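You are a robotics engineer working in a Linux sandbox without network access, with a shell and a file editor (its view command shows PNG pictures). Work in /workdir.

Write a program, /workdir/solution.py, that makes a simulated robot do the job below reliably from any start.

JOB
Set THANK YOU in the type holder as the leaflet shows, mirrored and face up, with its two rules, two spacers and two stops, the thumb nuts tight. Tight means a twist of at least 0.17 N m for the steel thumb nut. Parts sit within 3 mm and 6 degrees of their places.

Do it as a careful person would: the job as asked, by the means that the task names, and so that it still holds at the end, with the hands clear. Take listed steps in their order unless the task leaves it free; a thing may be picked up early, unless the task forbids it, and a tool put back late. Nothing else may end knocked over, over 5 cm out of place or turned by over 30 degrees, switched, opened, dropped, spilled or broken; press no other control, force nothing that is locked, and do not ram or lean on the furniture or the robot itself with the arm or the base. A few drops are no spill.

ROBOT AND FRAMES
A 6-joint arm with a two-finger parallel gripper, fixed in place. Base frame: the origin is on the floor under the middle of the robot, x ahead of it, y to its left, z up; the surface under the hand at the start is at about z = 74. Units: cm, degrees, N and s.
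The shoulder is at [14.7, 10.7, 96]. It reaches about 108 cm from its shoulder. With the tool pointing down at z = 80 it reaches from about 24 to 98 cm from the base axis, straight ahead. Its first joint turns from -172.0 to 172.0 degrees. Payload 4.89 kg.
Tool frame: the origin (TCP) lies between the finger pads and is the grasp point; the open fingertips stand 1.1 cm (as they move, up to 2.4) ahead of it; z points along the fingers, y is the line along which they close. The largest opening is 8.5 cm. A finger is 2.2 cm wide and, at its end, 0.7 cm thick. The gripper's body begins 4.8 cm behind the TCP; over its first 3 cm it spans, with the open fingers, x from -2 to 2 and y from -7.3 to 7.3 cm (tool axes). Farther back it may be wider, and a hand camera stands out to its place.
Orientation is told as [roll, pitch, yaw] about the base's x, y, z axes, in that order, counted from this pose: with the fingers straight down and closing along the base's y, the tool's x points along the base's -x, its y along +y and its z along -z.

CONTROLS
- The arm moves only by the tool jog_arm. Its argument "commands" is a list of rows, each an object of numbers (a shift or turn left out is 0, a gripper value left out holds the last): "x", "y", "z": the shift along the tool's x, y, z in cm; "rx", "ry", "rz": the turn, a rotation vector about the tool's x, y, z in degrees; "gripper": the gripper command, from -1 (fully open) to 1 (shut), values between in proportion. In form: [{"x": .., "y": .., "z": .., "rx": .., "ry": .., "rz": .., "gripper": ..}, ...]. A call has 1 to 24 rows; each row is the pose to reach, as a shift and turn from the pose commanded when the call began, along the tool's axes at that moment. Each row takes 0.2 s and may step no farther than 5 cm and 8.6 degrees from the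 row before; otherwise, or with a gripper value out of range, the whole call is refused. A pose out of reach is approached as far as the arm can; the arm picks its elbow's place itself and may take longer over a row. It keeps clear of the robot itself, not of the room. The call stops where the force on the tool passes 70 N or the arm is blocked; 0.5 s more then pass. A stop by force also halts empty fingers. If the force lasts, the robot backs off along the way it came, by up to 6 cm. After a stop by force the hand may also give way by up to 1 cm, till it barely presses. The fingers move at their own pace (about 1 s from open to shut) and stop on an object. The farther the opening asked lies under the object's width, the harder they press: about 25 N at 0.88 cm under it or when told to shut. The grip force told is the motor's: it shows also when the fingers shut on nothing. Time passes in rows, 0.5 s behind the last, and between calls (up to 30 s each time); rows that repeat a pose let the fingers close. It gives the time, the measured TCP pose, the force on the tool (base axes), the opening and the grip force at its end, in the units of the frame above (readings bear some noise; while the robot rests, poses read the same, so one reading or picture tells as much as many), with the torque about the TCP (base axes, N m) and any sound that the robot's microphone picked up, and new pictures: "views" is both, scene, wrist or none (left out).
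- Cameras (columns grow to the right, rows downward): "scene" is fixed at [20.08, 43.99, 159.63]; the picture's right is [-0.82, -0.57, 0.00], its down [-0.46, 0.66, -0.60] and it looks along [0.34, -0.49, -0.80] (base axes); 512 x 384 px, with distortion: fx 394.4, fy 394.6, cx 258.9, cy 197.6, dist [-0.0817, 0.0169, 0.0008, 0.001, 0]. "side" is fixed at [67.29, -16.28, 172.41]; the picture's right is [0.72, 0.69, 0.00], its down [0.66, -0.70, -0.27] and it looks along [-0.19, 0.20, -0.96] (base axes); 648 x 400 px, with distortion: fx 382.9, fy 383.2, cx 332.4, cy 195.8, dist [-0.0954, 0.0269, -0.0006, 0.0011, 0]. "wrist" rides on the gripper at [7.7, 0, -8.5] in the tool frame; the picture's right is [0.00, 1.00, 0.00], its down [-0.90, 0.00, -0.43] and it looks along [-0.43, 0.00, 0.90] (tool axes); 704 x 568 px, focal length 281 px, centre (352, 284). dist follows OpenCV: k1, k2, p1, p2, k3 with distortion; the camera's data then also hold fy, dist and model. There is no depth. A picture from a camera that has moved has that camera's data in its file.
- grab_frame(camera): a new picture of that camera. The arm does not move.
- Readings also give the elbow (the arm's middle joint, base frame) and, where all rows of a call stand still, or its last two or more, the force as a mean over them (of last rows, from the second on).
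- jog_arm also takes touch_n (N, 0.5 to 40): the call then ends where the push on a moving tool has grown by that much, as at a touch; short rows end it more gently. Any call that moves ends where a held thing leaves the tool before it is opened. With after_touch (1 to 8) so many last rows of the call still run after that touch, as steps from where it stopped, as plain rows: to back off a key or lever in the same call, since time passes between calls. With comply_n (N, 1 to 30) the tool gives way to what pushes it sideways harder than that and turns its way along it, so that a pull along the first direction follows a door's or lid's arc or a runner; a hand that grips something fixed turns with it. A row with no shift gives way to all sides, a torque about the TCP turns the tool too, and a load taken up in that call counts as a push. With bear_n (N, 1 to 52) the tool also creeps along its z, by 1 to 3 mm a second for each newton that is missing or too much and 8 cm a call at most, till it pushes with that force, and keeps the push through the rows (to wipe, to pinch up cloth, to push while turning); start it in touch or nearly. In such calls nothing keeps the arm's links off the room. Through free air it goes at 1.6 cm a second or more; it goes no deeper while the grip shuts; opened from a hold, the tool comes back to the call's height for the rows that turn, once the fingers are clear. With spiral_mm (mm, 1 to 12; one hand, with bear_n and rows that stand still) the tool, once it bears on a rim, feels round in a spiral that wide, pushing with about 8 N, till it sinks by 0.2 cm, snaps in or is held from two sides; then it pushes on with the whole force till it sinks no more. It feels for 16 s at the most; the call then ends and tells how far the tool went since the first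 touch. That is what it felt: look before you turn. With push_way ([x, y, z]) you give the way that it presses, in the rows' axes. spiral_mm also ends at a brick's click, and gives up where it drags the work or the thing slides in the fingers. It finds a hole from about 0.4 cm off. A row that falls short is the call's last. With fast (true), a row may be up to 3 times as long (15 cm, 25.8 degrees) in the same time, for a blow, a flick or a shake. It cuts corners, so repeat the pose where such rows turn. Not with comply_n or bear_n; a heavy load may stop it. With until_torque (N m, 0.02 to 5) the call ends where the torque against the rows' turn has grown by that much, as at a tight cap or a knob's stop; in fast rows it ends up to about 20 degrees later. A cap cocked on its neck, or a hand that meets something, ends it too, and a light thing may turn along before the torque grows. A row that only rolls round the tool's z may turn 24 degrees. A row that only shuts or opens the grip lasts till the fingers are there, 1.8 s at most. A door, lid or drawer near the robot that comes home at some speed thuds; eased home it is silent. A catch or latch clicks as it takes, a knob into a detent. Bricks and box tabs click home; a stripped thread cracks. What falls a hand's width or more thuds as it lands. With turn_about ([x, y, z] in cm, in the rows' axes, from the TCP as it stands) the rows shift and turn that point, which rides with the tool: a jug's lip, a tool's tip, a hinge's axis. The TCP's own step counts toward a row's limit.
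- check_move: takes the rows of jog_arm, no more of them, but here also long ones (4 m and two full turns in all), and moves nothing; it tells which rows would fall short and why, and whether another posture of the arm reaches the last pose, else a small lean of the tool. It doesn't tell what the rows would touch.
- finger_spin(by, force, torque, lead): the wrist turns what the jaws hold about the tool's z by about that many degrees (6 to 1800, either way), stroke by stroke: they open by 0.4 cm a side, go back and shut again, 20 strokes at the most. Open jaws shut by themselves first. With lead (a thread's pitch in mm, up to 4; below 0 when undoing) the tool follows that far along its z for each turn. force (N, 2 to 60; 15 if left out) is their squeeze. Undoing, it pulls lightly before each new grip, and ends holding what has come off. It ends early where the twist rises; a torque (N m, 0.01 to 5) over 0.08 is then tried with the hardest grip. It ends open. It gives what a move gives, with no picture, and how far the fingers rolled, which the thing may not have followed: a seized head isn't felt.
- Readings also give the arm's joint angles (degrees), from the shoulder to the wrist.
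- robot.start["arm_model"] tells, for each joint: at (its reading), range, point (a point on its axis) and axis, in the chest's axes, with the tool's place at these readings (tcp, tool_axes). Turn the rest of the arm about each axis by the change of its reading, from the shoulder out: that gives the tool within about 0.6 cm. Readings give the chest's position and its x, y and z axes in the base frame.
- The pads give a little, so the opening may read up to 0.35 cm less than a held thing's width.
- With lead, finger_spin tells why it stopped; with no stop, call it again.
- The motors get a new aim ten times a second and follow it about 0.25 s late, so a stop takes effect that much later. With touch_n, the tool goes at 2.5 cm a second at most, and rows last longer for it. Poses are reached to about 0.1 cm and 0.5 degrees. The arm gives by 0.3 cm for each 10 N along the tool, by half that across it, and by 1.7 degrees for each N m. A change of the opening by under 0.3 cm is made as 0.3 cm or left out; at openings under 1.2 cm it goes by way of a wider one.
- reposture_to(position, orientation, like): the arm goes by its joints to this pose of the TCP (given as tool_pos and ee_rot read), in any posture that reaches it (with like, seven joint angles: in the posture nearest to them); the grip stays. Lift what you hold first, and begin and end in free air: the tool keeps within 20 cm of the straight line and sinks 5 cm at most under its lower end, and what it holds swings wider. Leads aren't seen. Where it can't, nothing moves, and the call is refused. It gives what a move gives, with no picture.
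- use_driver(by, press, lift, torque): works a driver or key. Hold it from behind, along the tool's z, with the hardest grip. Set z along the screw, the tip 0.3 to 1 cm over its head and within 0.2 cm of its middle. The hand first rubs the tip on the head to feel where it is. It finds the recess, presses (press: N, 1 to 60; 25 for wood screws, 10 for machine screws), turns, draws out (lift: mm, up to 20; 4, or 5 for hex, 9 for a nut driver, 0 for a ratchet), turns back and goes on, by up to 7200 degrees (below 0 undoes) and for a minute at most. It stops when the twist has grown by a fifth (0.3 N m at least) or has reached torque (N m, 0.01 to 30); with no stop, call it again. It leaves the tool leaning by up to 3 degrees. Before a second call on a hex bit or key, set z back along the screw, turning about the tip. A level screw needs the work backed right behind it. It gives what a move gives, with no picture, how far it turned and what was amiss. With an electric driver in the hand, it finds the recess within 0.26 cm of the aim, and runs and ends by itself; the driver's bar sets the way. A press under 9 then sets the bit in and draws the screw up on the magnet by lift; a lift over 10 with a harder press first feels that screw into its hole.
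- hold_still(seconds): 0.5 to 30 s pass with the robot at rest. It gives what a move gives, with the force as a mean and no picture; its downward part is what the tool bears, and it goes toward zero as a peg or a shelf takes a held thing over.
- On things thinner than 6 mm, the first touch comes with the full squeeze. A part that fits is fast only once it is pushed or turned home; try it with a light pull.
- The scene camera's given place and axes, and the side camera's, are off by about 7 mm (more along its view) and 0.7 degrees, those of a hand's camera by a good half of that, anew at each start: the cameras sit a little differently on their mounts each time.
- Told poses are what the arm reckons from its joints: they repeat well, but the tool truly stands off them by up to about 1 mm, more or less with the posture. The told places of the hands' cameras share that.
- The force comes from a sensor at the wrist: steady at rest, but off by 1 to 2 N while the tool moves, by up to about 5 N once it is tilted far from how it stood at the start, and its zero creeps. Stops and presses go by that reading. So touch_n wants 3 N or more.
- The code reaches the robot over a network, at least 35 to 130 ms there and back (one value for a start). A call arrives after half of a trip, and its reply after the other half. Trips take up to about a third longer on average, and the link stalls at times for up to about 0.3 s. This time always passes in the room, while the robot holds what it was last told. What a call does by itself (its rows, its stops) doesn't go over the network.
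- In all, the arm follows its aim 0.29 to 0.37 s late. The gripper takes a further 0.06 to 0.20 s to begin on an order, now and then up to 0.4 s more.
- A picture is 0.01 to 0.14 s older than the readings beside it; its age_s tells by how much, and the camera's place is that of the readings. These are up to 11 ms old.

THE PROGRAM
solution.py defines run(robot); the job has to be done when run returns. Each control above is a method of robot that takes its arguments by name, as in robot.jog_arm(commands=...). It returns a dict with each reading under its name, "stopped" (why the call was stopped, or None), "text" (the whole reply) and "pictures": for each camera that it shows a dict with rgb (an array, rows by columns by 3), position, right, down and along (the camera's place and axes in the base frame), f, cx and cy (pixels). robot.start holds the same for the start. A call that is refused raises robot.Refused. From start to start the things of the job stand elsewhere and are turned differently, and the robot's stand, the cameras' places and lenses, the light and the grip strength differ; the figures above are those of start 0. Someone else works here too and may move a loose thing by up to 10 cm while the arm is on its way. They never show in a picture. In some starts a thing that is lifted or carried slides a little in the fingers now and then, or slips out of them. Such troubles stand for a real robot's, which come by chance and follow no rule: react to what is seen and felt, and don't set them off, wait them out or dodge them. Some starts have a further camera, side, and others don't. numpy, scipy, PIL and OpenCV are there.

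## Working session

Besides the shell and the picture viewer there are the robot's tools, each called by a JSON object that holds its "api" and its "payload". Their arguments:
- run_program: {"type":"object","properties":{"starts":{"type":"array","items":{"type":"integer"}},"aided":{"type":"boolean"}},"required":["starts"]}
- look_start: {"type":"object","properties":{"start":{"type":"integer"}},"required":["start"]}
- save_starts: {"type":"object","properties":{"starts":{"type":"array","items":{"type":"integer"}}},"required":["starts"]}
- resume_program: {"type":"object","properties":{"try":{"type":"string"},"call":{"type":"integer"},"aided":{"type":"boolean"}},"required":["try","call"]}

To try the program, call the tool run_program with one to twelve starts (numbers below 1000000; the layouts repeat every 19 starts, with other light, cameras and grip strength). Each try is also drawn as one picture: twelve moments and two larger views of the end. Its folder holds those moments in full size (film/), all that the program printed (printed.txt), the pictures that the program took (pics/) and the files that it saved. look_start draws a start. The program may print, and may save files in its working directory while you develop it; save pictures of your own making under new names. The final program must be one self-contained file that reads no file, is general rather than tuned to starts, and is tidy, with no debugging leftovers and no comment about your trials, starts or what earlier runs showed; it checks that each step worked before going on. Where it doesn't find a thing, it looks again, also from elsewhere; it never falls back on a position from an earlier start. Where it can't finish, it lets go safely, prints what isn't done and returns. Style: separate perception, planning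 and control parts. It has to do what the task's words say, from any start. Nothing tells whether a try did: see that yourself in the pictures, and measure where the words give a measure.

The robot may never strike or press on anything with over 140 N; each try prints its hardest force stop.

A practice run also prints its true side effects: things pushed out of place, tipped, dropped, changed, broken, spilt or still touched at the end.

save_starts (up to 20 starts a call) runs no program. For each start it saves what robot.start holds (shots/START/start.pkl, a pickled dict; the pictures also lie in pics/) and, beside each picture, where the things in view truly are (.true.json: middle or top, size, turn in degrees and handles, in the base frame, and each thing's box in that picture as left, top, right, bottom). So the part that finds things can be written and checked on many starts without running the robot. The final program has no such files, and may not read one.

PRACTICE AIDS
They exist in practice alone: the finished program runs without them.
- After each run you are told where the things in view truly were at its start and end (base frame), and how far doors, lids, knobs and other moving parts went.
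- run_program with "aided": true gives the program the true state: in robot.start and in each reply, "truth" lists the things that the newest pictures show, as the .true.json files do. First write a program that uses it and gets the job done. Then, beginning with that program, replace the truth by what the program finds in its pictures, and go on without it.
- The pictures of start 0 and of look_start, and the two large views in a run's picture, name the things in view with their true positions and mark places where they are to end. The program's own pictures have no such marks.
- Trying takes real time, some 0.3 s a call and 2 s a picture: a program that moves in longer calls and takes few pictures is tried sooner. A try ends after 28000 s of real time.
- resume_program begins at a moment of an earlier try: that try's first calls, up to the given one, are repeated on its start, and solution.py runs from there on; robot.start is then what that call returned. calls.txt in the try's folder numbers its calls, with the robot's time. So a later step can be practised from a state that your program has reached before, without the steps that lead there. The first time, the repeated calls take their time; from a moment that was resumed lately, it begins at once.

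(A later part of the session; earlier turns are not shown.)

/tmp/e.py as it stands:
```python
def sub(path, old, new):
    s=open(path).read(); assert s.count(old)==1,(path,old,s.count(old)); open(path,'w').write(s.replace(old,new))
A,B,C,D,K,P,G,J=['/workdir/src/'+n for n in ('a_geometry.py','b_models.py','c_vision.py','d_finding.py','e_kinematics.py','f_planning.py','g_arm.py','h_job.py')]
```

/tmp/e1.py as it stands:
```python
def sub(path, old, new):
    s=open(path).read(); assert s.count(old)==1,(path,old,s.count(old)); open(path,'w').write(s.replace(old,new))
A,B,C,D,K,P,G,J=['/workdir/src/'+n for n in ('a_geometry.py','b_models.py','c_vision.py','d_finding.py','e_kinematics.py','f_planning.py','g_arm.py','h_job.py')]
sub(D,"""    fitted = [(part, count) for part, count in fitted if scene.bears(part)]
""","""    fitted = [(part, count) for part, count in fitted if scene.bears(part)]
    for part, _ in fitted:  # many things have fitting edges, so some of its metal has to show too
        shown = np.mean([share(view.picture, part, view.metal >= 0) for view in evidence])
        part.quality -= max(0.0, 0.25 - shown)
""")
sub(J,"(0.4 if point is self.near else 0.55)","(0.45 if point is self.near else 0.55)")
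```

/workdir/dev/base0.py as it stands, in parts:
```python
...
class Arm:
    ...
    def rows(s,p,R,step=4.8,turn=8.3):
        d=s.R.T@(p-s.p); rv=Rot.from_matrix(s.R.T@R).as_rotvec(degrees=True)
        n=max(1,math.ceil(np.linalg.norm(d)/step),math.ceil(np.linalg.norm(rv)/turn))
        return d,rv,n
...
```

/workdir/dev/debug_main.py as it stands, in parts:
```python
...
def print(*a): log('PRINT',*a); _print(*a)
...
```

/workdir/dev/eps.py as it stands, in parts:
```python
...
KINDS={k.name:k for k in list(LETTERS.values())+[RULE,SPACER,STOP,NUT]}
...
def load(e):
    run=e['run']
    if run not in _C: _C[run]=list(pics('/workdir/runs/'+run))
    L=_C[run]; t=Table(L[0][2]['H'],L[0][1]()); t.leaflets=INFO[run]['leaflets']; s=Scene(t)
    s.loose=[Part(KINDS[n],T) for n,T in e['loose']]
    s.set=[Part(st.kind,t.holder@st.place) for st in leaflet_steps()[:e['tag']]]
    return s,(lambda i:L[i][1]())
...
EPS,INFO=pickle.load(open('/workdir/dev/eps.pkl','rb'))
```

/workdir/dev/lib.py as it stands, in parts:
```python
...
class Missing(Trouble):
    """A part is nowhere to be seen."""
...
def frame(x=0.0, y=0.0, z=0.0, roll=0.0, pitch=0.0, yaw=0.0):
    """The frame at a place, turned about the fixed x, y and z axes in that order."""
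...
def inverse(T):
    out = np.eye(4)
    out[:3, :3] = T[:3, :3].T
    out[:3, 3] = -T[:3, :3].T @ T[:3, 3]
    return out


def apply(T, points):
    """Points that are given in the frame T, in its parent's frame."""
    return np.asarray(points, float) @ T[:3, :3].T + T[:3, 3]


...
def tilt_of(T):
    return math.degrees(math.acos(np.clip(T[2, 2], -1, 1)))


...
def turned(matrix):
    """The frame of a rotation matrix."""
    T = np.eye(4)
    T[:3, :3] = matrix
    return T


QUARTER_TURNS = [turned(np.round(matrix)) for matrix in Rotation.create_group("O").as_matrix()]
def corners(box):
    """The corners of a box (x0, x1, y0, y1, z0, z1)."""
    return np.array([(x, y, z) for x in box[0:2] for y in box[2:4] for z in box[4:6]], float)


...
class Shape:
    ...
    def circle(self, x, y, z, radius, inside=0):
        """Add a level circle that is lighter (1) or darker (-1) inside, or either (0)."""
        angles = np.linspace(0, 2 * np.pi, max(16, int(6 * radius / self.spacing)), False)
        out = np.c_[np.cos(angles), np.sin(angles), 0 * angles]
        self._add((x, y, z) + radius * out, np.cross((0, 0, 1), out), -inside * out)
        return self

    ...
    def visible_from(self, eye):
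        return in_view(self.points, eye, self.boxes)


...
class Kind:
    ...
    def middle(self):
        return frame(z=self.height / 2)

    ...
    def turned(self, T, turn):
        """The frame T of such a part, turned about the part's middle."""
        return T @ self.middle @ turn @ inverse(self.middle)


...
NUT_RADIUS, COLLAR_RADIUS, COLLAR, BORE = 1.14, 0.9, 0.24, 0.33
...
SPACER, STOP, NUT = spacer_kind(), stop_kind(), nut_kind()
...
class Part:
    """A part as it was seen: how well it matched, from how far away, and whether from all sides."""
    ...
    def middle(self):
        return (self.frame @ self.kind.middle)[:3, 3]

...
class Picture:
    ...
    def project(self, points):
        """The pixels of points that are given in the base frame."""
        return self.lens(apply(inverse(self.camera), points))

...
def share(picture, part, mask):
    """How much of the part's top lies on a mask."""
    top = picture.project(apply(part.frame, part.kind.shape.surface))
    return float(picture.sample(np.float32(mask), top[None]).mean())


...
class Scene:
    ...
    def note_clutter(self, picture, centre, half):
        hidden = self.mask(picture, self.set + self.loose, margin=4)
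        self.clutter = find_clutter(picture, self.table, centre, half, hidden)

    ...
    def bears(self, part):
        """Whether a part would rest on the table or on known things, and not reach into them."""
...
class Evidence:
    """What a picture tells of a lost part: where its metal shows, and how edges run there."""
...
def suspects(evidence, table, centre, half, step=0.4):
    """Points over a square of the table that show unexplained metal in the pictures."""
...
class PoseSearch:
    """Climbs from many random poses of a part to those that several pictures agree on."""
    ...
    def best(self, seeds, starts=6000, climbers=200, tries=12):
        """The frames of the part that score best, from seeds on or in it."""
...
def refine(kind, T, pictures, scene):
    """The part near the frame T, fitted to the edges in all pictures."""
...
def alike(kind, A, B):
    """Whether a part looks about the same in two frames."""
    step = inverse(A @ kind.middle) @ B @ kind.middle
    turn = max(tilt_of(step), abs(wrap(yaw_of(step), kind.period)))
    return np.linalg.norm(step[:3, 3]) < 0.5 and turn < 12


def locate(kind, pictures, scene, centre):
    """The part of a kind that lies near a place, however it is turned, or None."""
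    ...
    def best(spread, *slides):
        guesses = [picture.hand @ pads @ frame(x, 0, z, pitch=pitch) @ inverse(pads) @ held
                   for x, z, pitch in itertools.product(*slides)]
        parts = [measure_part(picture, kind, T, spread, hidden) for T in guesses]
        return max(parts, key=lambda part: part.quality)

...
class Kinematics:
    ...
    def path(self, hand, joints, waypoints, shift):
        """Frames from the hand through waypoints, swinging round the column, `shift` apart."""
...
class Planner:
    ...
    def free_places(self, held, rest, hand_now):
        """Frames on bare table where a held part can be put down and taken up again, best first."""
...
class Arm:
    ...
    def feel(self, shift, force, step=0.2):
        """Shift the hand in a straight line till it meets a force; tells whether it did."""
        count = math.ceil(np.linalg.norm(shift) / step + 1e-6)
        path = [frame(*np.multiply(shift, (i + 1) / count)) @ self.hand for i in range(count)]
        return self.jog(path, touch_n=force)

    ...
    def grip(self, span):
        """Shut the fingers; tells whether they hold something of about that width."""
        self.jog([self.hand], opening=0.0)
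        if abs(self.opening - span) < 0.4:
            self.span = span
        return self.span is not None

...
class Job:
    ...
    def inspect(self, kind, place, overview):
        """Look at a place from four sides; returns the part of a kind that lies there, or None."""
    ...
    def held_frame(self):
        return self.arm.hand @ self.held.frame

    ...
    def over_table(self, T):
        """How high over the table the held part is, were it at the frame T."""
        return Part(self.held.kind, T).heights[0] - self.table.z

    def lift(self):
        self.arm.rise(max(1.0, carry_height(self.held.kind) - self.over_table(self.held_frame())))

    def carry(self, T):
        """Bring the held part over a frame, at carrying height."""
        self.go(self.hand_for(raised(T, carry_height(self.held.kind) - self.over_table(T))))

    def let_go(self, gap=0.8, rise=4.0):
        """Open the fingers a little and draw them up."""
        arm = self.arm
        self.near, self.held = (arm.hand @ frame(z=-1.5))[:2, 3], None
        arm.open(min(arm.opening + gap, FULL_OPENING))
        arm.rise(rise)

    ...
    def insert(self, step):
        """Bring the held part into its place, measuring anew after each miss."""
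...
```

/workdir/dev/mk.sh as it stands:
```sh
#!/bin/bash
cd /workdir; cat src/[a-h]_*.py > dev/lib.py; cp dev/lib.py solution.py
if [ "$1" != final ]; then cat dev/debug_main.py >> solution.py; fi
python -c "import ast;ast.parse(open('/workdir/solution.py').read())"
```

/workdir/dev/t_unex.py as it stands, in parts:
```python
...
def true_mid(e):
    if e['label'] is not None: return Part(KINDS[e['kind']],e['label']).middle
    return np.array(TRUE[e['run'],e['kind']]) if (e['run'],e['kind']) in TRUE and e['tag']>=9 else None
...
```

```bash
cd /workdir; sed -n 385,422p runs/029_start5/log.txt | cut -c1-150 | sed 's/  */ /g'; cd dev; time OMP_NUM_THREADS=1 python eps.py; cat t_spacer.py | head -40; grep -n "def cover" -A22 ../src/c_vision.py
```

```text
 look #116 t=893
 look #117 t=895
 locate nut at [-12.427 5.446] q0.62 mid [-12.446 5.277 2.237] up [ 0.063 0.075 -0.995] world [72.259 10.84 76.186]
 search nut q0.62 insp True [-12.446 5.277 2.237]
 plan_grasp nut q0.62 r15 [ 72.307 10.881 76.833 175.708 -3.601 -89.71 ] -> hand [ 71.3 9.9 78. -0.8 54.4 -135.5] c27.7 span 2.28 final
 feel [-0.02 0.02 -3.58] 6 -> False H[-11.457 4.348 3.991 -0.3 54.5 -45.22 ] F[-0.7, 0.5, 1.5]
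 grip True 2.28 2.27 21.7
 feel [ 0. 0. -5.09] 4 -> True P[-25.146 -4.047 1.31 89.95 -89.827 90.33 ] F[-1.2, -0.8, 0.0]
 put_down H[-26.089 -4.107 11.801 -0.2 -29.9 0.38 ]
 look #118 t=929
 look #119 t=931
 look #120 t=934
 look #121 t=937
 look #122 t=940
 locate nut at [-24.629 -4.053] q0.41 mid [-24.746 -3.657 1.04 ] up [ 0. -0.999 -0.039] world [63.321 23.137 74.989]
 look #123 t=946
 look #124 t=950
 look #125 t=953
 look #126 t=956
 look #127 t=959
 look #128 t=963
 look #129 t=965
 locate nut at [12.754 20.043] q0.39 mid [12.658 21.497 1.047] up [-0. -0.8 0.599] world [ 88.487 -14.259 74.996]
 look #130 t=973
 look #131 t=976
 look #132 t=979
 look #133 t=983
 look #134 t=985
 locate nut at [12.433 17.954] q0.28 mid [12.237 23.899 0.687] up [-0. -0.803 -0.596] world [ 90.89 -13.837 74.636]
 look #135 t=993
 look #136 t=996
 look #137 t=999
 look #138 t=1002
 look #139 t=1005
 look #140 t=1008
 look #141 t=1010
 look #142 t=1013
 look #143 t=1015
import pickle,glob,cv2,json,sys,numpy as np
from lib import *
def pics(run):
    d=pickle.load(open(f'{run}/log.pkl','rb'))
    fs=sorted(glob.glob(f'{run}/pics/*_wrist.png'),key=lambda f:int(f.split('/')[-1].split('_')[0]))
    fs=fs[len(fs)-len(d['pics']):]
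    for f,p in zip(fs,d['pics']):
        def load(f=f,p=p):
            T=p['told']; P=Picture(dict(rgb=cv2.imread(f)[...,::-1],f=p['f'],cx=352,cy=284,right=T[:3,0],down=T[:3,1],along=T[:3,2],position=T[:3,3]),d['mount']); P.show_hand(p['hand'],p['opening']); return P
        yield p,load,d
if __name__=='__main__':
  for run in sorted(glob.glob('/workdir/runs/02[16]_*')):
    out=[]
    for p,load,d in pics(run):
        if p['held'] and p['held'][0]=='spacer':
            P=load(); T=measure_held(P,SPACER,p['held'][1]).frame
            hidden=P.cover([(finger_boxes(P.opening),P.hand)],0)
            seen=inverse(P.camera)@T
            s=Sighting(P,SPACER.shape,lambda x: seen@frame(x[0],x[1],x[2],yaw=x[5])@np.diag([1+x[3]/1.98,1,1+x[4]/1.95,1]),hidden)
            r=fit([s],np.zeros(6),(0.1,0.1,0.02,0.1,0.1,0.3),(2,1.5,1.5))
            out.append('%d: L%+.3f h%+.3f z%+.3f'%(p['tag'],r.x[3],r.x[4],r.x[2]))
    print(run[-11:],' | '.join(out))
46:    def cover(self, things, margin=2):
47-        """A mask of the pixels that things, as (boxes, frame), take up."""
48-        mask = np.zeros_like(self.hidden)
49-        for boxes, T in things:
50-            for box in boxes:
51-                pixels = np.clip(self.project(apply(T, corners(box))), -2e4, 2e4)
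52-                cv2.fillConvexPoly(mask, cv2.convexHull(np.round(pixels).astype(np.int32)), 1)
53-        return cv2.dilate(mask, np.ones((2 * margin + 1,) * 2, np.uint8))
54-
55-    @staticmethod
56-    def sample(image, pixels):
57-        """The values of an image at a grid of pixels, 0 outside it."""
58-        pixels = pixels.astype(np.float32)
59-        return cv2.remap(image, pixels[..., 0], pixels[..., 1], cv2.INTER_LINEAR)
60-
61-    def plan_pixels(self, T, half_x, half_y, step):
62-        """The pixels of a grid in the xy plane of a frame; rows grow with y, columns with x."""
63-        nx, ny = round(half_x / step), round(half_y / step)
64-        x, y = np.meshgrid(np.arange(-nx, nx + 1) * step, np.arange(-ny, ny + 1) * step)
65-        return self.project(apply(T, np.stack([x, y, 0 * x], -1)))
66-
67-
68-@dataclass
real	1m30.374s
user	2m49.453s
sys	0m2.987s
```

```bash
cd /workdir/dev; cat > t_show.py <<'E'
from t_unex import *
def show(n,j,out):
    e=EPS[n]; l=e['locs'][j]; sc,pic=load(e); k=KINDS[e['kind']]; P=[pic(i) for i in l['pics']]
    r=locate(k,P,sc,l['at']); rows=[[],[],[]]
    print(r.quality,r.middle,r.frame[:3,2],[round(share(p,r,Evidence(p,sc,k).metal>=0),2) for p in P])
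    for p in P:
        c=np.int32(p.project(r.middle[None])[0]); s=40
        def crop(im): return cv2.resize(cv2.getRectSubPix(im,(2*s,2*s),tuple(map(float,c))),None,fx=3,fy=3,interpolation=cv2.INTER_CUBIC)
        im=np.uint8(np.clip(p.smooth,0,255))[...,::-1].copy(); a=crop(im); rows[0].append(a.copy())
        vis=k.shape.visible_from(apply(inverse(r.frame),p.eye))
        for q in (p.project(apply(r.frame,k.shape.points[vis]))-c+s-0.5)*3+1: cv2.circle(a,tuple(np.int32(q)),1,(0,0,255),-1)
        rows[1].append(a); rows[2].append(crop(np.uint8(np.dstack([(Evidence(p,sc,k).metal+1)*127]*3))))
    cv2.imwrite(out,np.vstack([np.hstack(r) for r in rows]))
if __name__=='__main__':
    ns=[n for n,e in enumerate(EPS) if e['run']=='029_start5']; print(ns,len(EPS))
    show(ns[-1],0,'/tmp/v.png')
E
OMP_NUM_THREADS=1 python t_show.py
```

```text
[327, 328, 329, 330, 331, 332, 333, 334, 335, 336, 337, 338, 339] 340
0.37751004016064255 [63.1860774  22.88744731 74.88534072] [-0.02939171  0.99953721  0.00784167] [0.45, 0.44, 0.03, 0.7, 0.49]
```

View /tmp/v.png

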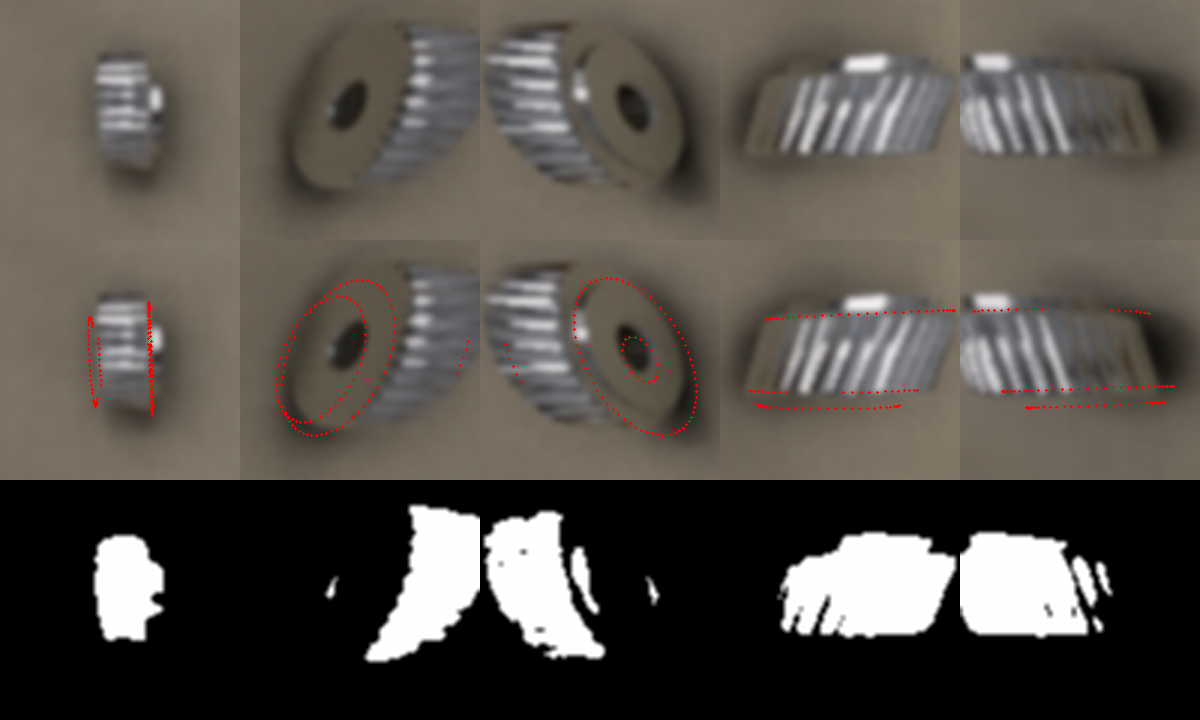

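```bash
cd /workdir/dev; cat > /tmp/t1.py <<'E'
import sys; sys.path.insert(0,'/workdir/dev')
from t_unex import *
e=EPS[339]; l=e['locs'][0]; sc,pic=load(e); kind=NUT; pictures=[pic(i) for i in l['pics']]; centre=l['at']; scene=sc
table, evidence = scene.table, [Evidence(picture, scene, kind) for picture in pictures]
seeds = suspects(evidence, table, centre, 3.5 + kind.length / 3); print(len(seeds),seeds.mean(0),table.z)
seeds = np.r_[seeds, [(*centre, table.z + 4)]]
turns = [turn for turn in QUARTER_TURNS if np.abs(np.abs(turn[:3, :3]) @ kind.half - kind.half).max() < 0.45]
allp=PoseSearch(kind, evidence, table).best(seeds)
poses = [T for T in allp if scene.bears(Part(kind, T))]
print(len(allp),len(poses),len(turns))
for T in allp[:8]: print(np.round(Part(kind,T).middle,2),np.round(T[:3,2],2),scene.bears(Part(kind,T)))
guesses = []
for T in (kind.turned(pose, turn) for pose in poses for turn in turns):
    if len(guesses) < 24 and not any(alike(kind, T, other) for other in guesses): guesses.append(T)
for T in guesses:
    p,c=refine(kind,T,pictures,scene); print(np.round(Part(kind,T).middle,2),np.round(T[:3,2],2),'->',np.round(p.middle,2),np.round(p.frame[:3,2],2),'q%.2f'%p.quality,c,scene.bears(p))
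for s in (1,-1):
  for dx in (0,.15):
    T=frame(63.0+dx,23.1,75.1,roll=90*s)@inverse(kind.middle)
    p,c=refine(kind,T,pictures,scene); print('truth',np.round(T[:3,2],2),'->',np.round(p.middle,2),np.round(p.frame[:3,2],2),'q%.2f'%p.quality,c,scene.bears(p))
E
OMP_NUM_THREADS=1 python /tmp/t1.py; sed -n 68,150p ../src/c_vision.py
```

```text
18 [62.97548736 23.04843599 76.03803727] 73.94914837613008
200 141 8
[63.13 22.92 74.86] [-0.02  1.    0.03] True
[63.09 23.02 75.  ] [ 0.03 -1.    0.06] True
[63.02 22.97 74.93] [-0.02 -1.    0.07] True
[63.07 22.94 74.89] [ 0.03 -1.    0.09] True
[63.1  22.97 74.96] [ 0.06 -0.99  0.09] True
[63.02 23.17 75.  ] [-0.03 -0.99 -0.11] True
[63.03 22.93 74.85] [0.06 1.   0.05] True
[62.89 22.95 74.92] [0.01 1.   0.05] True
[63.13 22.92 74.86] [ 0.02 -1.   -0.03] -> [63.02 22.9  74.94] [-0.01 -1.   -0.01] q0.31 465 True
[63.13 22.92 74.86] [-0.02  1.    0.03] -> [63.19 22.89 74.89] [-0.03  1.    0.01] q0.38 498 True
[62.98 23.41 75.09] [-0.    0.96  0.3 ] -> [63.05 23.31 75.14] [-0.03  0.96  0.3 ] q0.22 519 True
[62.98 23.41 75.09] [ 0.   -0.96 -0.3 ] -> [62.98 23.24 75.09] [-0.   -0.99 -0.17] q0.33 494 True
[62.99 23.02 75.32] [-0.07  0.22  0.97] -> [63.06 23.19 75.29] [-0.15  0.13  0.98] q0.21 440 True
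[62.99 23.02 75.32] [ 0.07 -0.22 -0.97] -> [63.01 23.23 75.39] [ 0.09 -0.05 -0.99] q0.31 439 False
[63.06 22.95 75.28] [-0.25  0.05  0.97] -> [63.12 23.04 75.31] [-0.32 -0.03  0.95] q0.21 443 True
[63.06 22.95 75.28] [ 0.25 -0.05 -0.97] -> [63.11 22.82 75.29] [ 0.29 -0.1  -0.95] q0.27 455 True
[62.57 22.79 75.01] [-0.97  0.09  0.21] -> [62.59 22.7  75.02] [-0.98  0.07  0.17] q0.24 548 True
[62.57 22.79 75.01] [ 0.97 -0.09 -0.21] -> [62.6  22.79 74.94] [ 0.97 -0.06 -0.24] q0.29 505 True
[62.61 23.12 75.25] [-0.96 -0.12  0.24] -> [62.65 23.24 75.31] [-0.96 -0.14  0.23] q0.23 543 True
[62.61 23.12 75.25] [ 0.96  0.12 -0.24] -> [62.58 23.18 75.22] [ 0.97  0.14 -0.21] q0.26 509 True
[62.9  23.2  75.41] [ 0.14 -0.34  0.93] -> [62.89 23.23 75.36] [ 0.2  -0.35  0.92] q0.20 450 True
[62.9  23.2  75.41] [-0.14  0.34 -0.93] -> [63.   23.24 75.53] [-0.02  0.42 -0.91] q0.30 468 True
[63.42 23.07 74.93] [ 0.9  -0.26  0.34] -> [63.43 23.11 75.03] [ 0.89 -0.33  0.32] q0.31 519 True
[63.42 23.07 74.93] [-0.9   0.26 -0.34] -> [63.41 22.97 74.95] [-0.89  0.24 -0.4 ] q0.34 487 True
[63.38 22.98 74.96] [0.89 0.36 0.29] -> [63.4  22.94 75.05] [0.86 0.4  0.32] q0.26 489 True
[63.38 22.98 74.96] [-0.89 -0.36 -0.29] -> [63.37 23.02 74.94] [-0.88 -0.36 -0.31] q0.30 467 True
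[62.99 22.96 75.31] [0.16 0.2  0.97] -> [62.91 22.94 75.2 ] [0.24 0.22 0.95] q0.19 446 True
[62.99 22.96 75.31] [-0.16 -0.2  -0.97] -> [63.03 22.98 75.3 ] [-0.12 -0.27 -0.96] q0.26 428 True
[63.17 22.8  75.29] [ 0.95 -0.17  0.27] -> [63.14 22.67 75.35] [ 0.94 -0.19  0.29] q0.23 524 True
[63.17 22.8  75.29] [-0.95  0.17 -0.27] -> [63.22 22.83 75.26] [-0.92  0.23 -0.33] q0.29 485 True
[62.7  23.08 74.92] [-0.96  0.27  0.01] -> [62.78 23.07 74.79] [-0.97  0.23 -0.02] q0.28 523 True
[62.7  23.08 74.92] [ 0.96 -0.27 -0.01] -> [62.76 23.14 74.99] [ 0.97 -0.25  0.01] q0.30 504 True
truth [ 0. -1.  0.] -> [63.   23.1  75.16] [ 0.01 -1.   -0.01] q0.52 484 True
truth [ 0. -1.  0.] -> [63.   23.1  75.16] [ 0.01 -1.   -0.01] q0.53 465 True
truth [0. 1. 0.] -> [63.08 23.11 75.13] [ 0.01  1.   -0.  ] q0.41 504 True
truth [0. 1. 0.] -> [63.18 23.1  75.17] [-0.01  1.    0.  ] q0.38 512 True
@dataclass
class Sighting:
    """A shape in a picture; place(x) is its frame in the camera's frame for the unknowns x."""
    picture: Picture
    shape: Shape
    place: callable
    hidden: np.ndarray = None   # the pixels to leave out
    screens: tuple = ()         # things that may stand before it, each (boxes, frame)

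    def pixels(self, x, index):
        """Where some of the shape's edge points show, for the unknowns x."""
        return self.picture.lens(apply(self.place(x), self.shape.points[index]))


@dataclass
class Fit:
    """The outcome of fitting shapes to pictures."""
    x: np.ndarray       # the unknowns
    support: float      # the share of the edge points in view that the pictures confirm
    count: int          # how many edge points were in view


def find_edges(sighting, x, reach):
    """Match the shape's visible edge points with steps of colour up to `reach` pixels away."""
    picture, shape, T = sighting.picture, sighting.shape, sighting.place(x)
    hidden = picture.hidden if sighting.hidden is None else sighting.hidden
    at = picture.lens(apply(T, shape.points))
    along = picture.lens(apply(T, shape.points + 0.01 * shape.tangents)) - at
    along /= np.linalg.norm(along, axis=1, keepdims=True) + 1e-12
    across = np.c_[-along[:, 1], along[:, 0]]
    inside = ((at > 4) & (at < np.array(hidden.shape[::-1]) - 5)).all(1)
    for boxes, screen in sighting.screens:
        camera = inverse(screen) @ picture.camera
        inside &= in_view(apply(camera @ T, shape.points), camera[:3, 3], boxes)
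    index = np.flatnonzero(shape.visible_from(inverse(T)[:3, 3]) & inside)
    index = index[hidden[tuple(np.round(at[index, ::-1]).astype(int).T)] == 0]

    # Edges of different heights that run close together in the picture cannot be told apart.
    apart = at[index][None] - at[index][:, None]
    crowded = ((np.abs(np.einsum("ijk,ik->ij", apart, across[index])) < 2.5)
               & (np.abs(np.einsum("ijk,ik->ij", apart, along[index])) < 4)
               & (np.abs(along[index] @ along[index].T) > 0.97)
               & (np.abs(shape.points[index, 2] - shape.points[index, 2:]) > 0.05))
    index = index[~crowded.any(1)]
    if not len(index):
        return index, np.zeros((0, 2)), np.zeros((0, 2)), np.zeros(0)
    at, along, across = at[index], along[index], across[index]

    # The strongest step of the right sense across each point, the nearer the better.
    steps = np.arange(-reach - 1, reach + 1.01, 0.5)
    lines = at[:, None] + steps[None, :, None] * across[:, None]
    profile = sum(picture.sample(picture.smooth, lines + k * along[:, None])
                  for k in (-1, 0, 1)) / 3
    change = profile[:, 2:] - profile[:, :-2]
    strength = np.linalg.norm(change, axis=2) / (profile.mean(axis=(1, 2))[:, None] + 30)
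    lighter = picture.lens(apply(T, shape.points[index] + 0.01 * shape.lighter[index])) - at
    against = change.sum(2) * (lighter * across).sum(1)[:, None] < 0
    strength *= np.maximum(1 - against * np.linalg.norm(shape.lighter[index], axis=1)[:, None], 0)
    before, middle, after = strength[:, :-2], strength[:, 1:-1], strength[:, 2:]
    nearness = np.exp(-0.5 * (steps[2:-2] / (0.6 * reach)) ** 2)
    score = middle * (middle >= before) * (middle > after) * nearness
    best = np.arange(len(index)), score.argmax(1)
    curvature = np.minimum(before[best] - 2 * middle[best] + after[best], -1e-6)
    offset = steps[2:-2][best[1]] + 0.25 * (before[best] - after[best]) / curvature
    weight = np.clip((middle[best] - 0.03) / 0.07, 0, 1) * (score[best] > 0)
    return index, at + np.clip(offset, -reach, reach)[:, None] * across, across, weight


def fit(sightings, guess, spread, reaches=(5, 3, 2, 1.5)):
    """Adjust the unknowns, known to about `spread`, till the shapes lie on the pictures' edges."""
    guess, spread = np.array(guess, float), np.array(spread, float)
    x = guess.copy()
    for reach in reaches:
        matches = [find_edges(s, x, reach) for s in sightings]
        weight = np.concatenate([m[3] for m in matches])

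        def misfit(values):
            return np.concatenate([((s.pixels(values, index) - at) * across).sum(1)
                                   for s, (index, at, across, _) in zip(sightings, matches)])

        error = misfit(x)
        slopes = np.stack([(misfit(x + d) - error) * 1e3 for d in np.eye(len(x)) * 1e-3], 1)
        step = np.zeros(len(x))
```

```bash
cd /workdir; cp -r src src_bak3; cat /tmp/e.py - > /tmp/e1.py <<'E'
sub(D,"""        depth = (turns[:, 2] @ self.corners.T).min(1) if self.kind is not NUT else -0.65
""","""        depth = (turns[:, 2] @ (self.points if self.kind is NUT else self.corners).T).min(1)
""")
sub(J,"""        scene, examined = self.scene, []
        others""","""        scene, examined = self.scene, []
        best, overview = Part(kind, None, quality=0.0), None
        others""")
sub(J,"""            best = None
            for place in places + [point] * (point is self.near):
                if all(math.dist(place, other) > 2.0 for other in examined):
                    examined.append(place)
                    found = filter(None, (best, self.inspect(kind, place, picture)))
                    best = max(found, key=lambda part: part.quality, default=None)
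                    if best and best.quality > 0.6:
                        break
            if best and best.quality > (0.4"""+"""5 if point is self.near else 0.55):
                scene.loose.append(best)
                scene.note_clutter(picture, best.middle[:2], 11)
                return best
        raise Missing(f"no loose {kind.name} was found")
""","""            for place in places + [point] * (point is self.near):
                if best.quality < 0.6 and all(math.dist(place, other) > 2.0 for other in examined):
                    examined.append(place)
                    found = self.inspect(kind, place, picture)
                    if found and found.quality > best.quality:
                        best, overview = found, picture
            if best.quality > (0.45 if point is self.near else 0.55):
                break
        if best.quality < 0.3:  # a doubtful find serves when the whole table shows no better one
            raise Missing(f"no loose {kind.name} was found")
        scene.loose.append(best)
        scene.note_clutter(overview, best.middle[:2], 11)
        return best
""")
sub(J,"""        places = self.planner.free_places(self.held, self.grip.rest, arm.hand)
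        for place in itertools.islice(places, 0, 5, 2):
            self.carry(place)
            arm.feel((0, 0, -0.8 - self.over_table(self.held_frame())), force=4, step=0.2)
            if self.over_table(self.held_frame()) < 1.2:
                self.let_go(gap=1.6, rise=9.0)
                return
            self.lift()
""","""        places, earlier = self.planner.free_places(self.held, self.grip.rest, arm.hand), 0.0
        for place in itertools.islice(places, 0, 9, 4):
            self.carry(place)
            arm.feel((0, 0, -0.8 - self.over_table(self.held_frame())), force=4, step=0.2)
            early = self.over_table(self.held_frame())
            if early < 1.2 or abs(early - earlier) < 0.4:  # as early twice: the part hangs low
                self.let_go(gap=1.6, rise=9.0)
                return
            earlier = early
            self.lift()
""")
E
python /tmp/e1.py; bash dev/mk.sh; awk 'length>100' src/*.py; cd dev; OMP_NUM_THREADS=1 python t_show.py;  time OMP_NUM_THREADS=1 timeout 550 python t_loc2.py "e['kind']=='nut' and l['mid'] is not None and np.linalg.norm(l['mid']-m)<0.4" /tmp/r2.pkl
```

```text
[327, 328, 329, 330, 331, 332, 333, 334, 335, 336, 337, 338, 339] 340
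0.5338983050847458 [63.0001794  23.10368067 75.15333924] [ 0.01137839 -0.99991004 -0.00710178] [0.72, 0.1, 0.45, 0.54, 0.62]
89 good 86 old good 89
good q/fill nu0.40/0.41 nu0.50/0.19 nu0.52/0.40 nu0.53/0.46 nu0.56/0.43 nu0.57/0.25 nu0.57/0.49 nu0.58/0.43 nu0.59/0.45 nu0.60/0.56 nu0.61/0.36 nu0.61/0.62 nu0.61/0.36 nu0.62/0.42 nu0.63/0.31 nu0.63/0.31 nu0.64/0.49 nu0.64/0.45 nu0.64/0.28 nu0.65/0.45 nu0.65/0.38 nu0.65/0.48 nu0.65/0.35 nu0.66/0.39 nu0.66/0.48
low fill nu0.50/0.19 nu0.57/0.25 nu0.64/0.28 nu0.63/0.31 nu0.63/0.31 nu0.67/0.32 nu0.69/0.33 nu0.69/0.33 nu0.65/0.35 nu0.71/0.35 nu0.61/0.36 nu0.61/0.36 nu0.70/0.37 nu0.65/0.38 nu0.67/0.39
13.0 nut off 0.0 old q0.66 d0.0 new q0.68 d0.3 tilt 175 fill 0.54
277.0 nut off 0.1 old q0.48 d0.0 new q0.50 d0.6 tilt 31 fill 0.41
338.0 nut off 0.2 old q0.62 d0.0 new q0.64 d0.2 tilt 173 fill 0.53
real	3m21.752s
user	6m20.270s
sys	0m11.262s
```

```bash
cd /workdir/dev; cat > /tmp/t1.py <<'E'
import sys; sys.path.insert(0,'/workdir/dev')
from t_show import *
for n in (13,338):
    e=EPS[n]; l=e['locs'][0]; sc,pic=load(e); kind=NUT; pictures=[pic(i) for i in l['pics']]; print(e['run'],e['tag'])
    show(n,0,f'/tmp/v{n}.png')
    r=locate(kind,pictures,sc,l['at'])
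    for T in (e['label'],NUT.turned(e['label'],frame(roll=180)),r.frame,NUT.turned(r.frame,frame(roll=180))):
        p,c=refine(kind,T,pictures,sc); print(np.round(Part(kind,T).middle,2),np.round(T[:3,2],2),'->',np.round(p.middle,2),np.round(p.frame[:3,2],2),'q%.2f'%p.quality,c,sc.bears(p))
cv2.imwrite('/tmp/v.png',np.vstack([cv2.imread(f'/tmp/v{n}.png')[:480] for n in (13,338)]))
E
OMP_NUM_THREADS=1 python /tmp/t1.py
```

```text
021_start27 13
0.675990675990676 [68.39197211  6.61399527 74.80809526] [ 0.03774836  0.01052724 -0.99923182] [0.67, 0.52, 0.48, 0.53, 0.49]
[68.42  6.61 74.54] [-0.05  0.    1.  ] -> [68.41  6.62 74.54] [-0.04 -0.01  1.  ] q0.66 435 True
[68.42  6.61 74.54] [ 0.05 -0.   -1.  ] -> [68.4   6.62 74.81] [ 0.05  0.02 -1.  ] q0.67 421 True
[68.39  6.61 74.81] [ 0.04  0.01 -1.  ] -> [68.4   6.62 74.81] [ 0.05  0.02 -1.  ] q0.67 420 True
[68.39  6.61 74.81] [-0.04 -0.01  1.  ] -> [68.39  6.65 74.56] [-0.02 -0.05  1.  ] q0.63 435 True
029_start5 12
0.6367816091954023 [72.32813624 10.88679886 76.03085564] [-0.0307897  -0.01202794  0.99945351] [0.24, 0.58, 0.63, 0.56, 0.66]
[72.26 10.84 76.19] [-0.07 -0.06 -1.  ] -> [72.24 10.86 76.18] [-0.1  -0.03 -0.99] q0.63 398 True
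[72.26 10.84 76.19] [0.07 0.06 1.  ] -> [72.32 10.89 76.03] [-0.01 -0.01  1.  ] q0.63 435 True
[72.33 10.89 76.03] [-0.03 -0.01  1.  ] -> [72.32 10.89 76.03] [-0.02 -0.01  1.  ] q0.64 435 True
[72.33 10.89 76.03] [ 0.03  0.01 -1.  ] -> [72.37 10.86 76.14] [ 0.05 -0.01 -1.  ] q0.62 416 True
```

View /tmp/v.png

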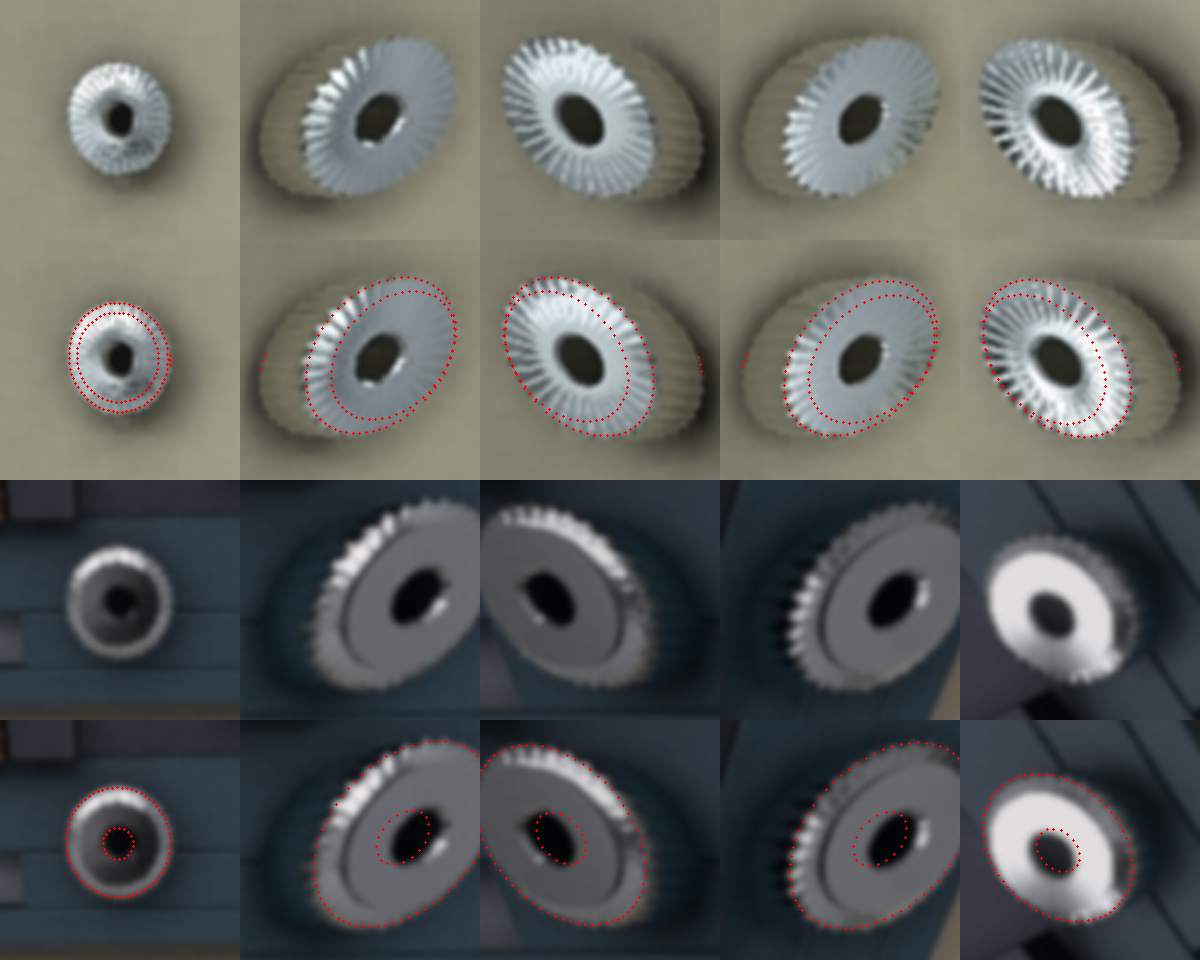

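```bash
cd /workdir/dev; grep -n "def in_view" -A22 ../src/a_geometry.py; sed -n 150,165p ../src/c_vision.py; dev=1; ./r <<'E'
for eye in ((0,0,-20),(10,0,-16),(0,0,20),(10,0,16),(20,0,0.6),(16,0,-5)):
    v=NUT.shape.visible_from(np.array(eye,float)); print(eye,[f"{v[NUT.shape.edge==k].sum()}/{(NUT.shape.edge==k).sum()}" for k in range(5)])
E
```

```text
131:def in_view(points, eye, boxes):
132-    """Which points an eye sees past some boxes."""
133-    ray = eye - points
134-    ray[np.abs(ray) < 1e-9] = 1e-9
135-    boxes = np.array(boxes)[:, None]
136-    near, far = (boxes[..., ::2] + 0.01 - points) / ray, (boxes[..., 1::2] - 0.01 - points) / ray
137-    enter, leave = np.minimum(near, far).max(-1), np.maximum(near, far).min(-1)
138-    return ((enter >= leave) | (leave <= 0)).all(0)
139-
140-
        step = np.zeros(len(x))
        for scale in np.geomspace(reach, max(0.35, reach / 6), 6):
            trust = weight / (1 + ((error + slopes @ step) / scale) ** 2) ** 2
            normal = slopes.T @ (slopes * trust[:, None]) + np.diag(spread ** -2.0)
            step = -np.linalg.solve(normal, slopes.T @ (trust * error) + (x - guess) / spread ** 2)
        x = x + step
    confirmed = (np.abs(misfit(x)) < 0.8) & (weight > 0.2)
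    return Fit(x, float(confirmed.mean()) if len(confirmed) else 0.0, len(confirmed))


def lying(picture, shape, T, hidden=None):
    """The sighting of a shape near the frame T; the unknowns shift and turn it on the level."""
    to_camera = inverse(picture.camera)
    return Sighting(picture, shape, lambda x: to_camera @ slid(T, x), hidden)

Traceback (most recent call last):
  File "/workdir/dev/_tmp.py", line 2, in <module>
    v=NUT.shape.visible_from(np.array(eye,float)); print(eye,[f"{v[NUT.shape.edge==k].sum()}/{(NUT.shape.edge==k).sum()}" for k in range(5)])
      ^^^
NameError: name 'NUT' is not defined
```

```bash
cd /workdir; cat /tmp/e.py - > /tmp/e1.py <<'E'
sub(B,"""    shape.circle(0, 0, height, NUT_RADIUS).circle(0, 0, height, BORE, inside=-1)
    shape.circle(0, 0, COLLAR, NUT_RADIUS - 0.03).circle(0, 0, 0, COLLAR_RADIUS)
    shape.circle(0, 0, 0.02, BORE, inside=-1)
""","""    shape.circle(0, 0, height, NUT_RADIUS).circle(0, 0, height, BORE, inside=-1)
    shape.circle(0, 0, COLLAR, NUT_RADIUS - 0.03)
    shape.circle(0, 0, 0, COLLAR_RADIUS).circle(0, 0, 0, BORE, inside=-1)
""")
E
python /tmp/e1.py; bash dev/mk.sh; cd dev; OMP_NUM_THREADS=1 python /tmp/t1.py; cat > t_flip.py <<'E'
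from t_unex import *
def one(n):
    cv2.setNumThreads(1); e=EPS[n]; m=true_mid(e)
    if e['kind']!='nut' or e['label'] is None: return None
    ls=[l for l in e['locs'] if l['mid'] is not None and np.linalg.norm(l['mid']-m)<0.4]
    if not ls: return None
    sc,pic=load(e); P=[pic(i) for i in ls[0]['pics']]; out=[]
    a,ca=refine(NUT,e['label'],P,sc)
    F=[refine(NUT,NUT.turned(e['label'],frame(roll=180))@frame(z=dz),P,sc) for dz in (-0.24,0,0.24)]
    b,cb=max(F,key=lambda f:(f[0].quality-0.4)*f[1])
    return n,e['run'],e['tag'],round(tilt_of(e['label'])),a.quality,ca,b.quality,cb,(a.quality-0.4)*ca-(b.quality-0.4)*cb
if __name__=='__main__':
    with mp.Pool(2) as pool: R=[r for r in pool.map(one,range(len(EPS)),4) if r]
    for lo,hi in ((0,45),(45,135),(135,181)):
        X=sorted([r for r in R if lo<=r[3]<hi],key=lambda r:r[-1]); print(lo,len(X),[round(r[-1]) for r in X])
        for r in X[:4]: print('   %d %s %d tilt %d q%.2f/%d flipped q%.2f/%d margin %.0f'%r)
E
time OMP_NUM_THREADS=1 python t_flip.py
```

```text
021_start27 13
0.6413793103448275 [68.40135025  6.62239653 74.5506884 ] [-0.03347278 -0.01218504  0.99936535] [0.63, 0.64, 0.64, 0.63, 0.67]
[68.42  6.61 74.54] [-0.05  0.    1.  ] -> [68.41  6.62 74.54] [-0.04 -0.01  1.  ] q0.66 435 True
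[68.42  6.61 74.54] [ 0.05 -0.   -1.  ] -> [68.4   6.64 74.77] [ 0.04  0.04 -1.  ] q0.54 514 True
[68.4   6.62 74.55] [-0.03 -0.01  1.  ] -> [68.41  6.62 74.54] [-0.04 -0.01  1.  ] q0.64 435 True
[68.4   6.62 74.55] [ 0.03  0.01 -1.  ] -> [68.4   6.64 74.78] [ 0.05  0.05 -1.  ] q0.57 512 True
029_start5 12
0.626746506986028 [72.24978439 10.85137994 76.19230644] [-0.08588512 -0.04570451 -0.99525617] [0.29, 0.4, 0.46, 0.36, 0.57]
[72.26 10.84 76.19] [-0.07 -0.06 -1.  ] -> [72.26 10.88 76.22] [-0.08  0.01 -1.  ] q0.61 495 True
[72.26 10.84 76.19] [0.07 0.06 1.  ] -> [72.32 10.89 76.03] [-0.01 -0.01  1.  ] q0.63 435 True
[72.25 10.85 76.19] [-0.09 -0.05 -1.  ] -> [72.26 10.88 76.22] [-0.08  0.01 -1.  ] q0.62 494 True
[72.25 10.85 76.19] [0.09 0.05 1.  ] -> [72.32 10.89 76.03] [-0.01 -0.01  1.  ] q0.63 435 True
0 39 [-43, -9, 7, 9, 26, 29, 29, 33, 36, 45, 52, 53, 54, 61, 62, 62, 63, 64, 64, 69, 70, 72, 76, 78, 79, 80, 82, 83, 89, 92, 93, 94, 95, 95, 96, 99, 101, 116, 155]
   70 026_start13 12 tilt 1 q0.68/435 flipped q0.72/513 margin -43
   301 029_start14 12 tilt 1 q0.61/435 flipped q0.60/507 margin -9
   13 021_start27 13 tilt 3 q0.66/435 flipped q0.60/516 margin 7
   8 021_start25 13 tilt 3 q0.69/435 flipped q0.63/516 margin 9
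45 30 [-73, 17, 19, 69, 75, 75, 77, 78, 82, 83, 85, 87, 94, 97, 99, 99, 103, 105, 110, 113, 113, 115, 116, 117, 126, 130, 135, 146, 150, 159]
   29 026_start11 12 tilt 91 q0.53/589 flipped q0.65/589 margin -73
   124 026_start17 13 tilt 81 q0.51/512 flipped q0.47/515 margin 17
   277 029_start11 13 tilt 124 q0.46/563 flipped q0.43/507 margin 19
   171 028_start16 13 tilt 83 q0.62/529 flipped q0.49/534 margin 69
135 18 [6, 59, 61, 62, 69, 70, 72, 73, 76, 82, 87, 95, 101, 101, 105, 107, 107, 116]
   338 029_start5 12 tilt 174 q0.61/495 flipped q0.63/435 margin 6
   248 028_start32 13 tilt 174 q0.76/489 flipped q0.67/430 margin 59
   28 026_start11 12 tilt 179 q0.72/517 flipped q0.63/435 margin 61
   74 026_start13 13 tilt 178 q0.67/510 flipped q0.60/394 margin 62
real	0m10.000s
user	0m17.706s
sys	0m1.052s
```

```bash
cd /workdir/dev; cat > /tmp/t1.py <<'E'
import sys; sys.path.insert(0,'/workdir/dev')
from t_show import *
N=(70,301,8,29)
for n in N:
    e=EPS[n]; m=true_mid(e); j=[j for j,l in enumerate(e['locs']) if l['mid'] is not None and np.linalg.norm(l['mid']-m)<0.4][0]
    show(n,j,f'/tmp/v{n}.png')
cv2.imwrite('/tmp/v.png',np.vstack([cv2.imread(f'/tmp/v{n}.png')[240:480] for n in N]))
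E
OMP_NUM_THREADS=1 python /tmp/t1.py
```

```text
0.6992481203007519 [71.42642438 12.54694925 76.14546281] [-0.03380489  0.07285933 -0.99676915] [0.46, 0.57, 0.32, 0.41, 0.28]
0.6086956521739131 [68.7378565  -5.20332791 77.2496384 ] [-0.00495562  0.01058241 -0.99993172] [0.53, 0.52, 0.51, 0.52, 0.51]
0.7241379310344828 [ 75.98285188 -24.0670819   74.55194038] [0.02611489 0.00401928 0.99965087] [0.56, 0.62, 0.64, 0.65, 0.52]
0.6478632478632479 [71.70575538 -9.18059447 75.22698181] [ 0.02124522 -0.99966056  0.01508027] [0.61, 0.09, 0.57, 0.25, 0.34]
```

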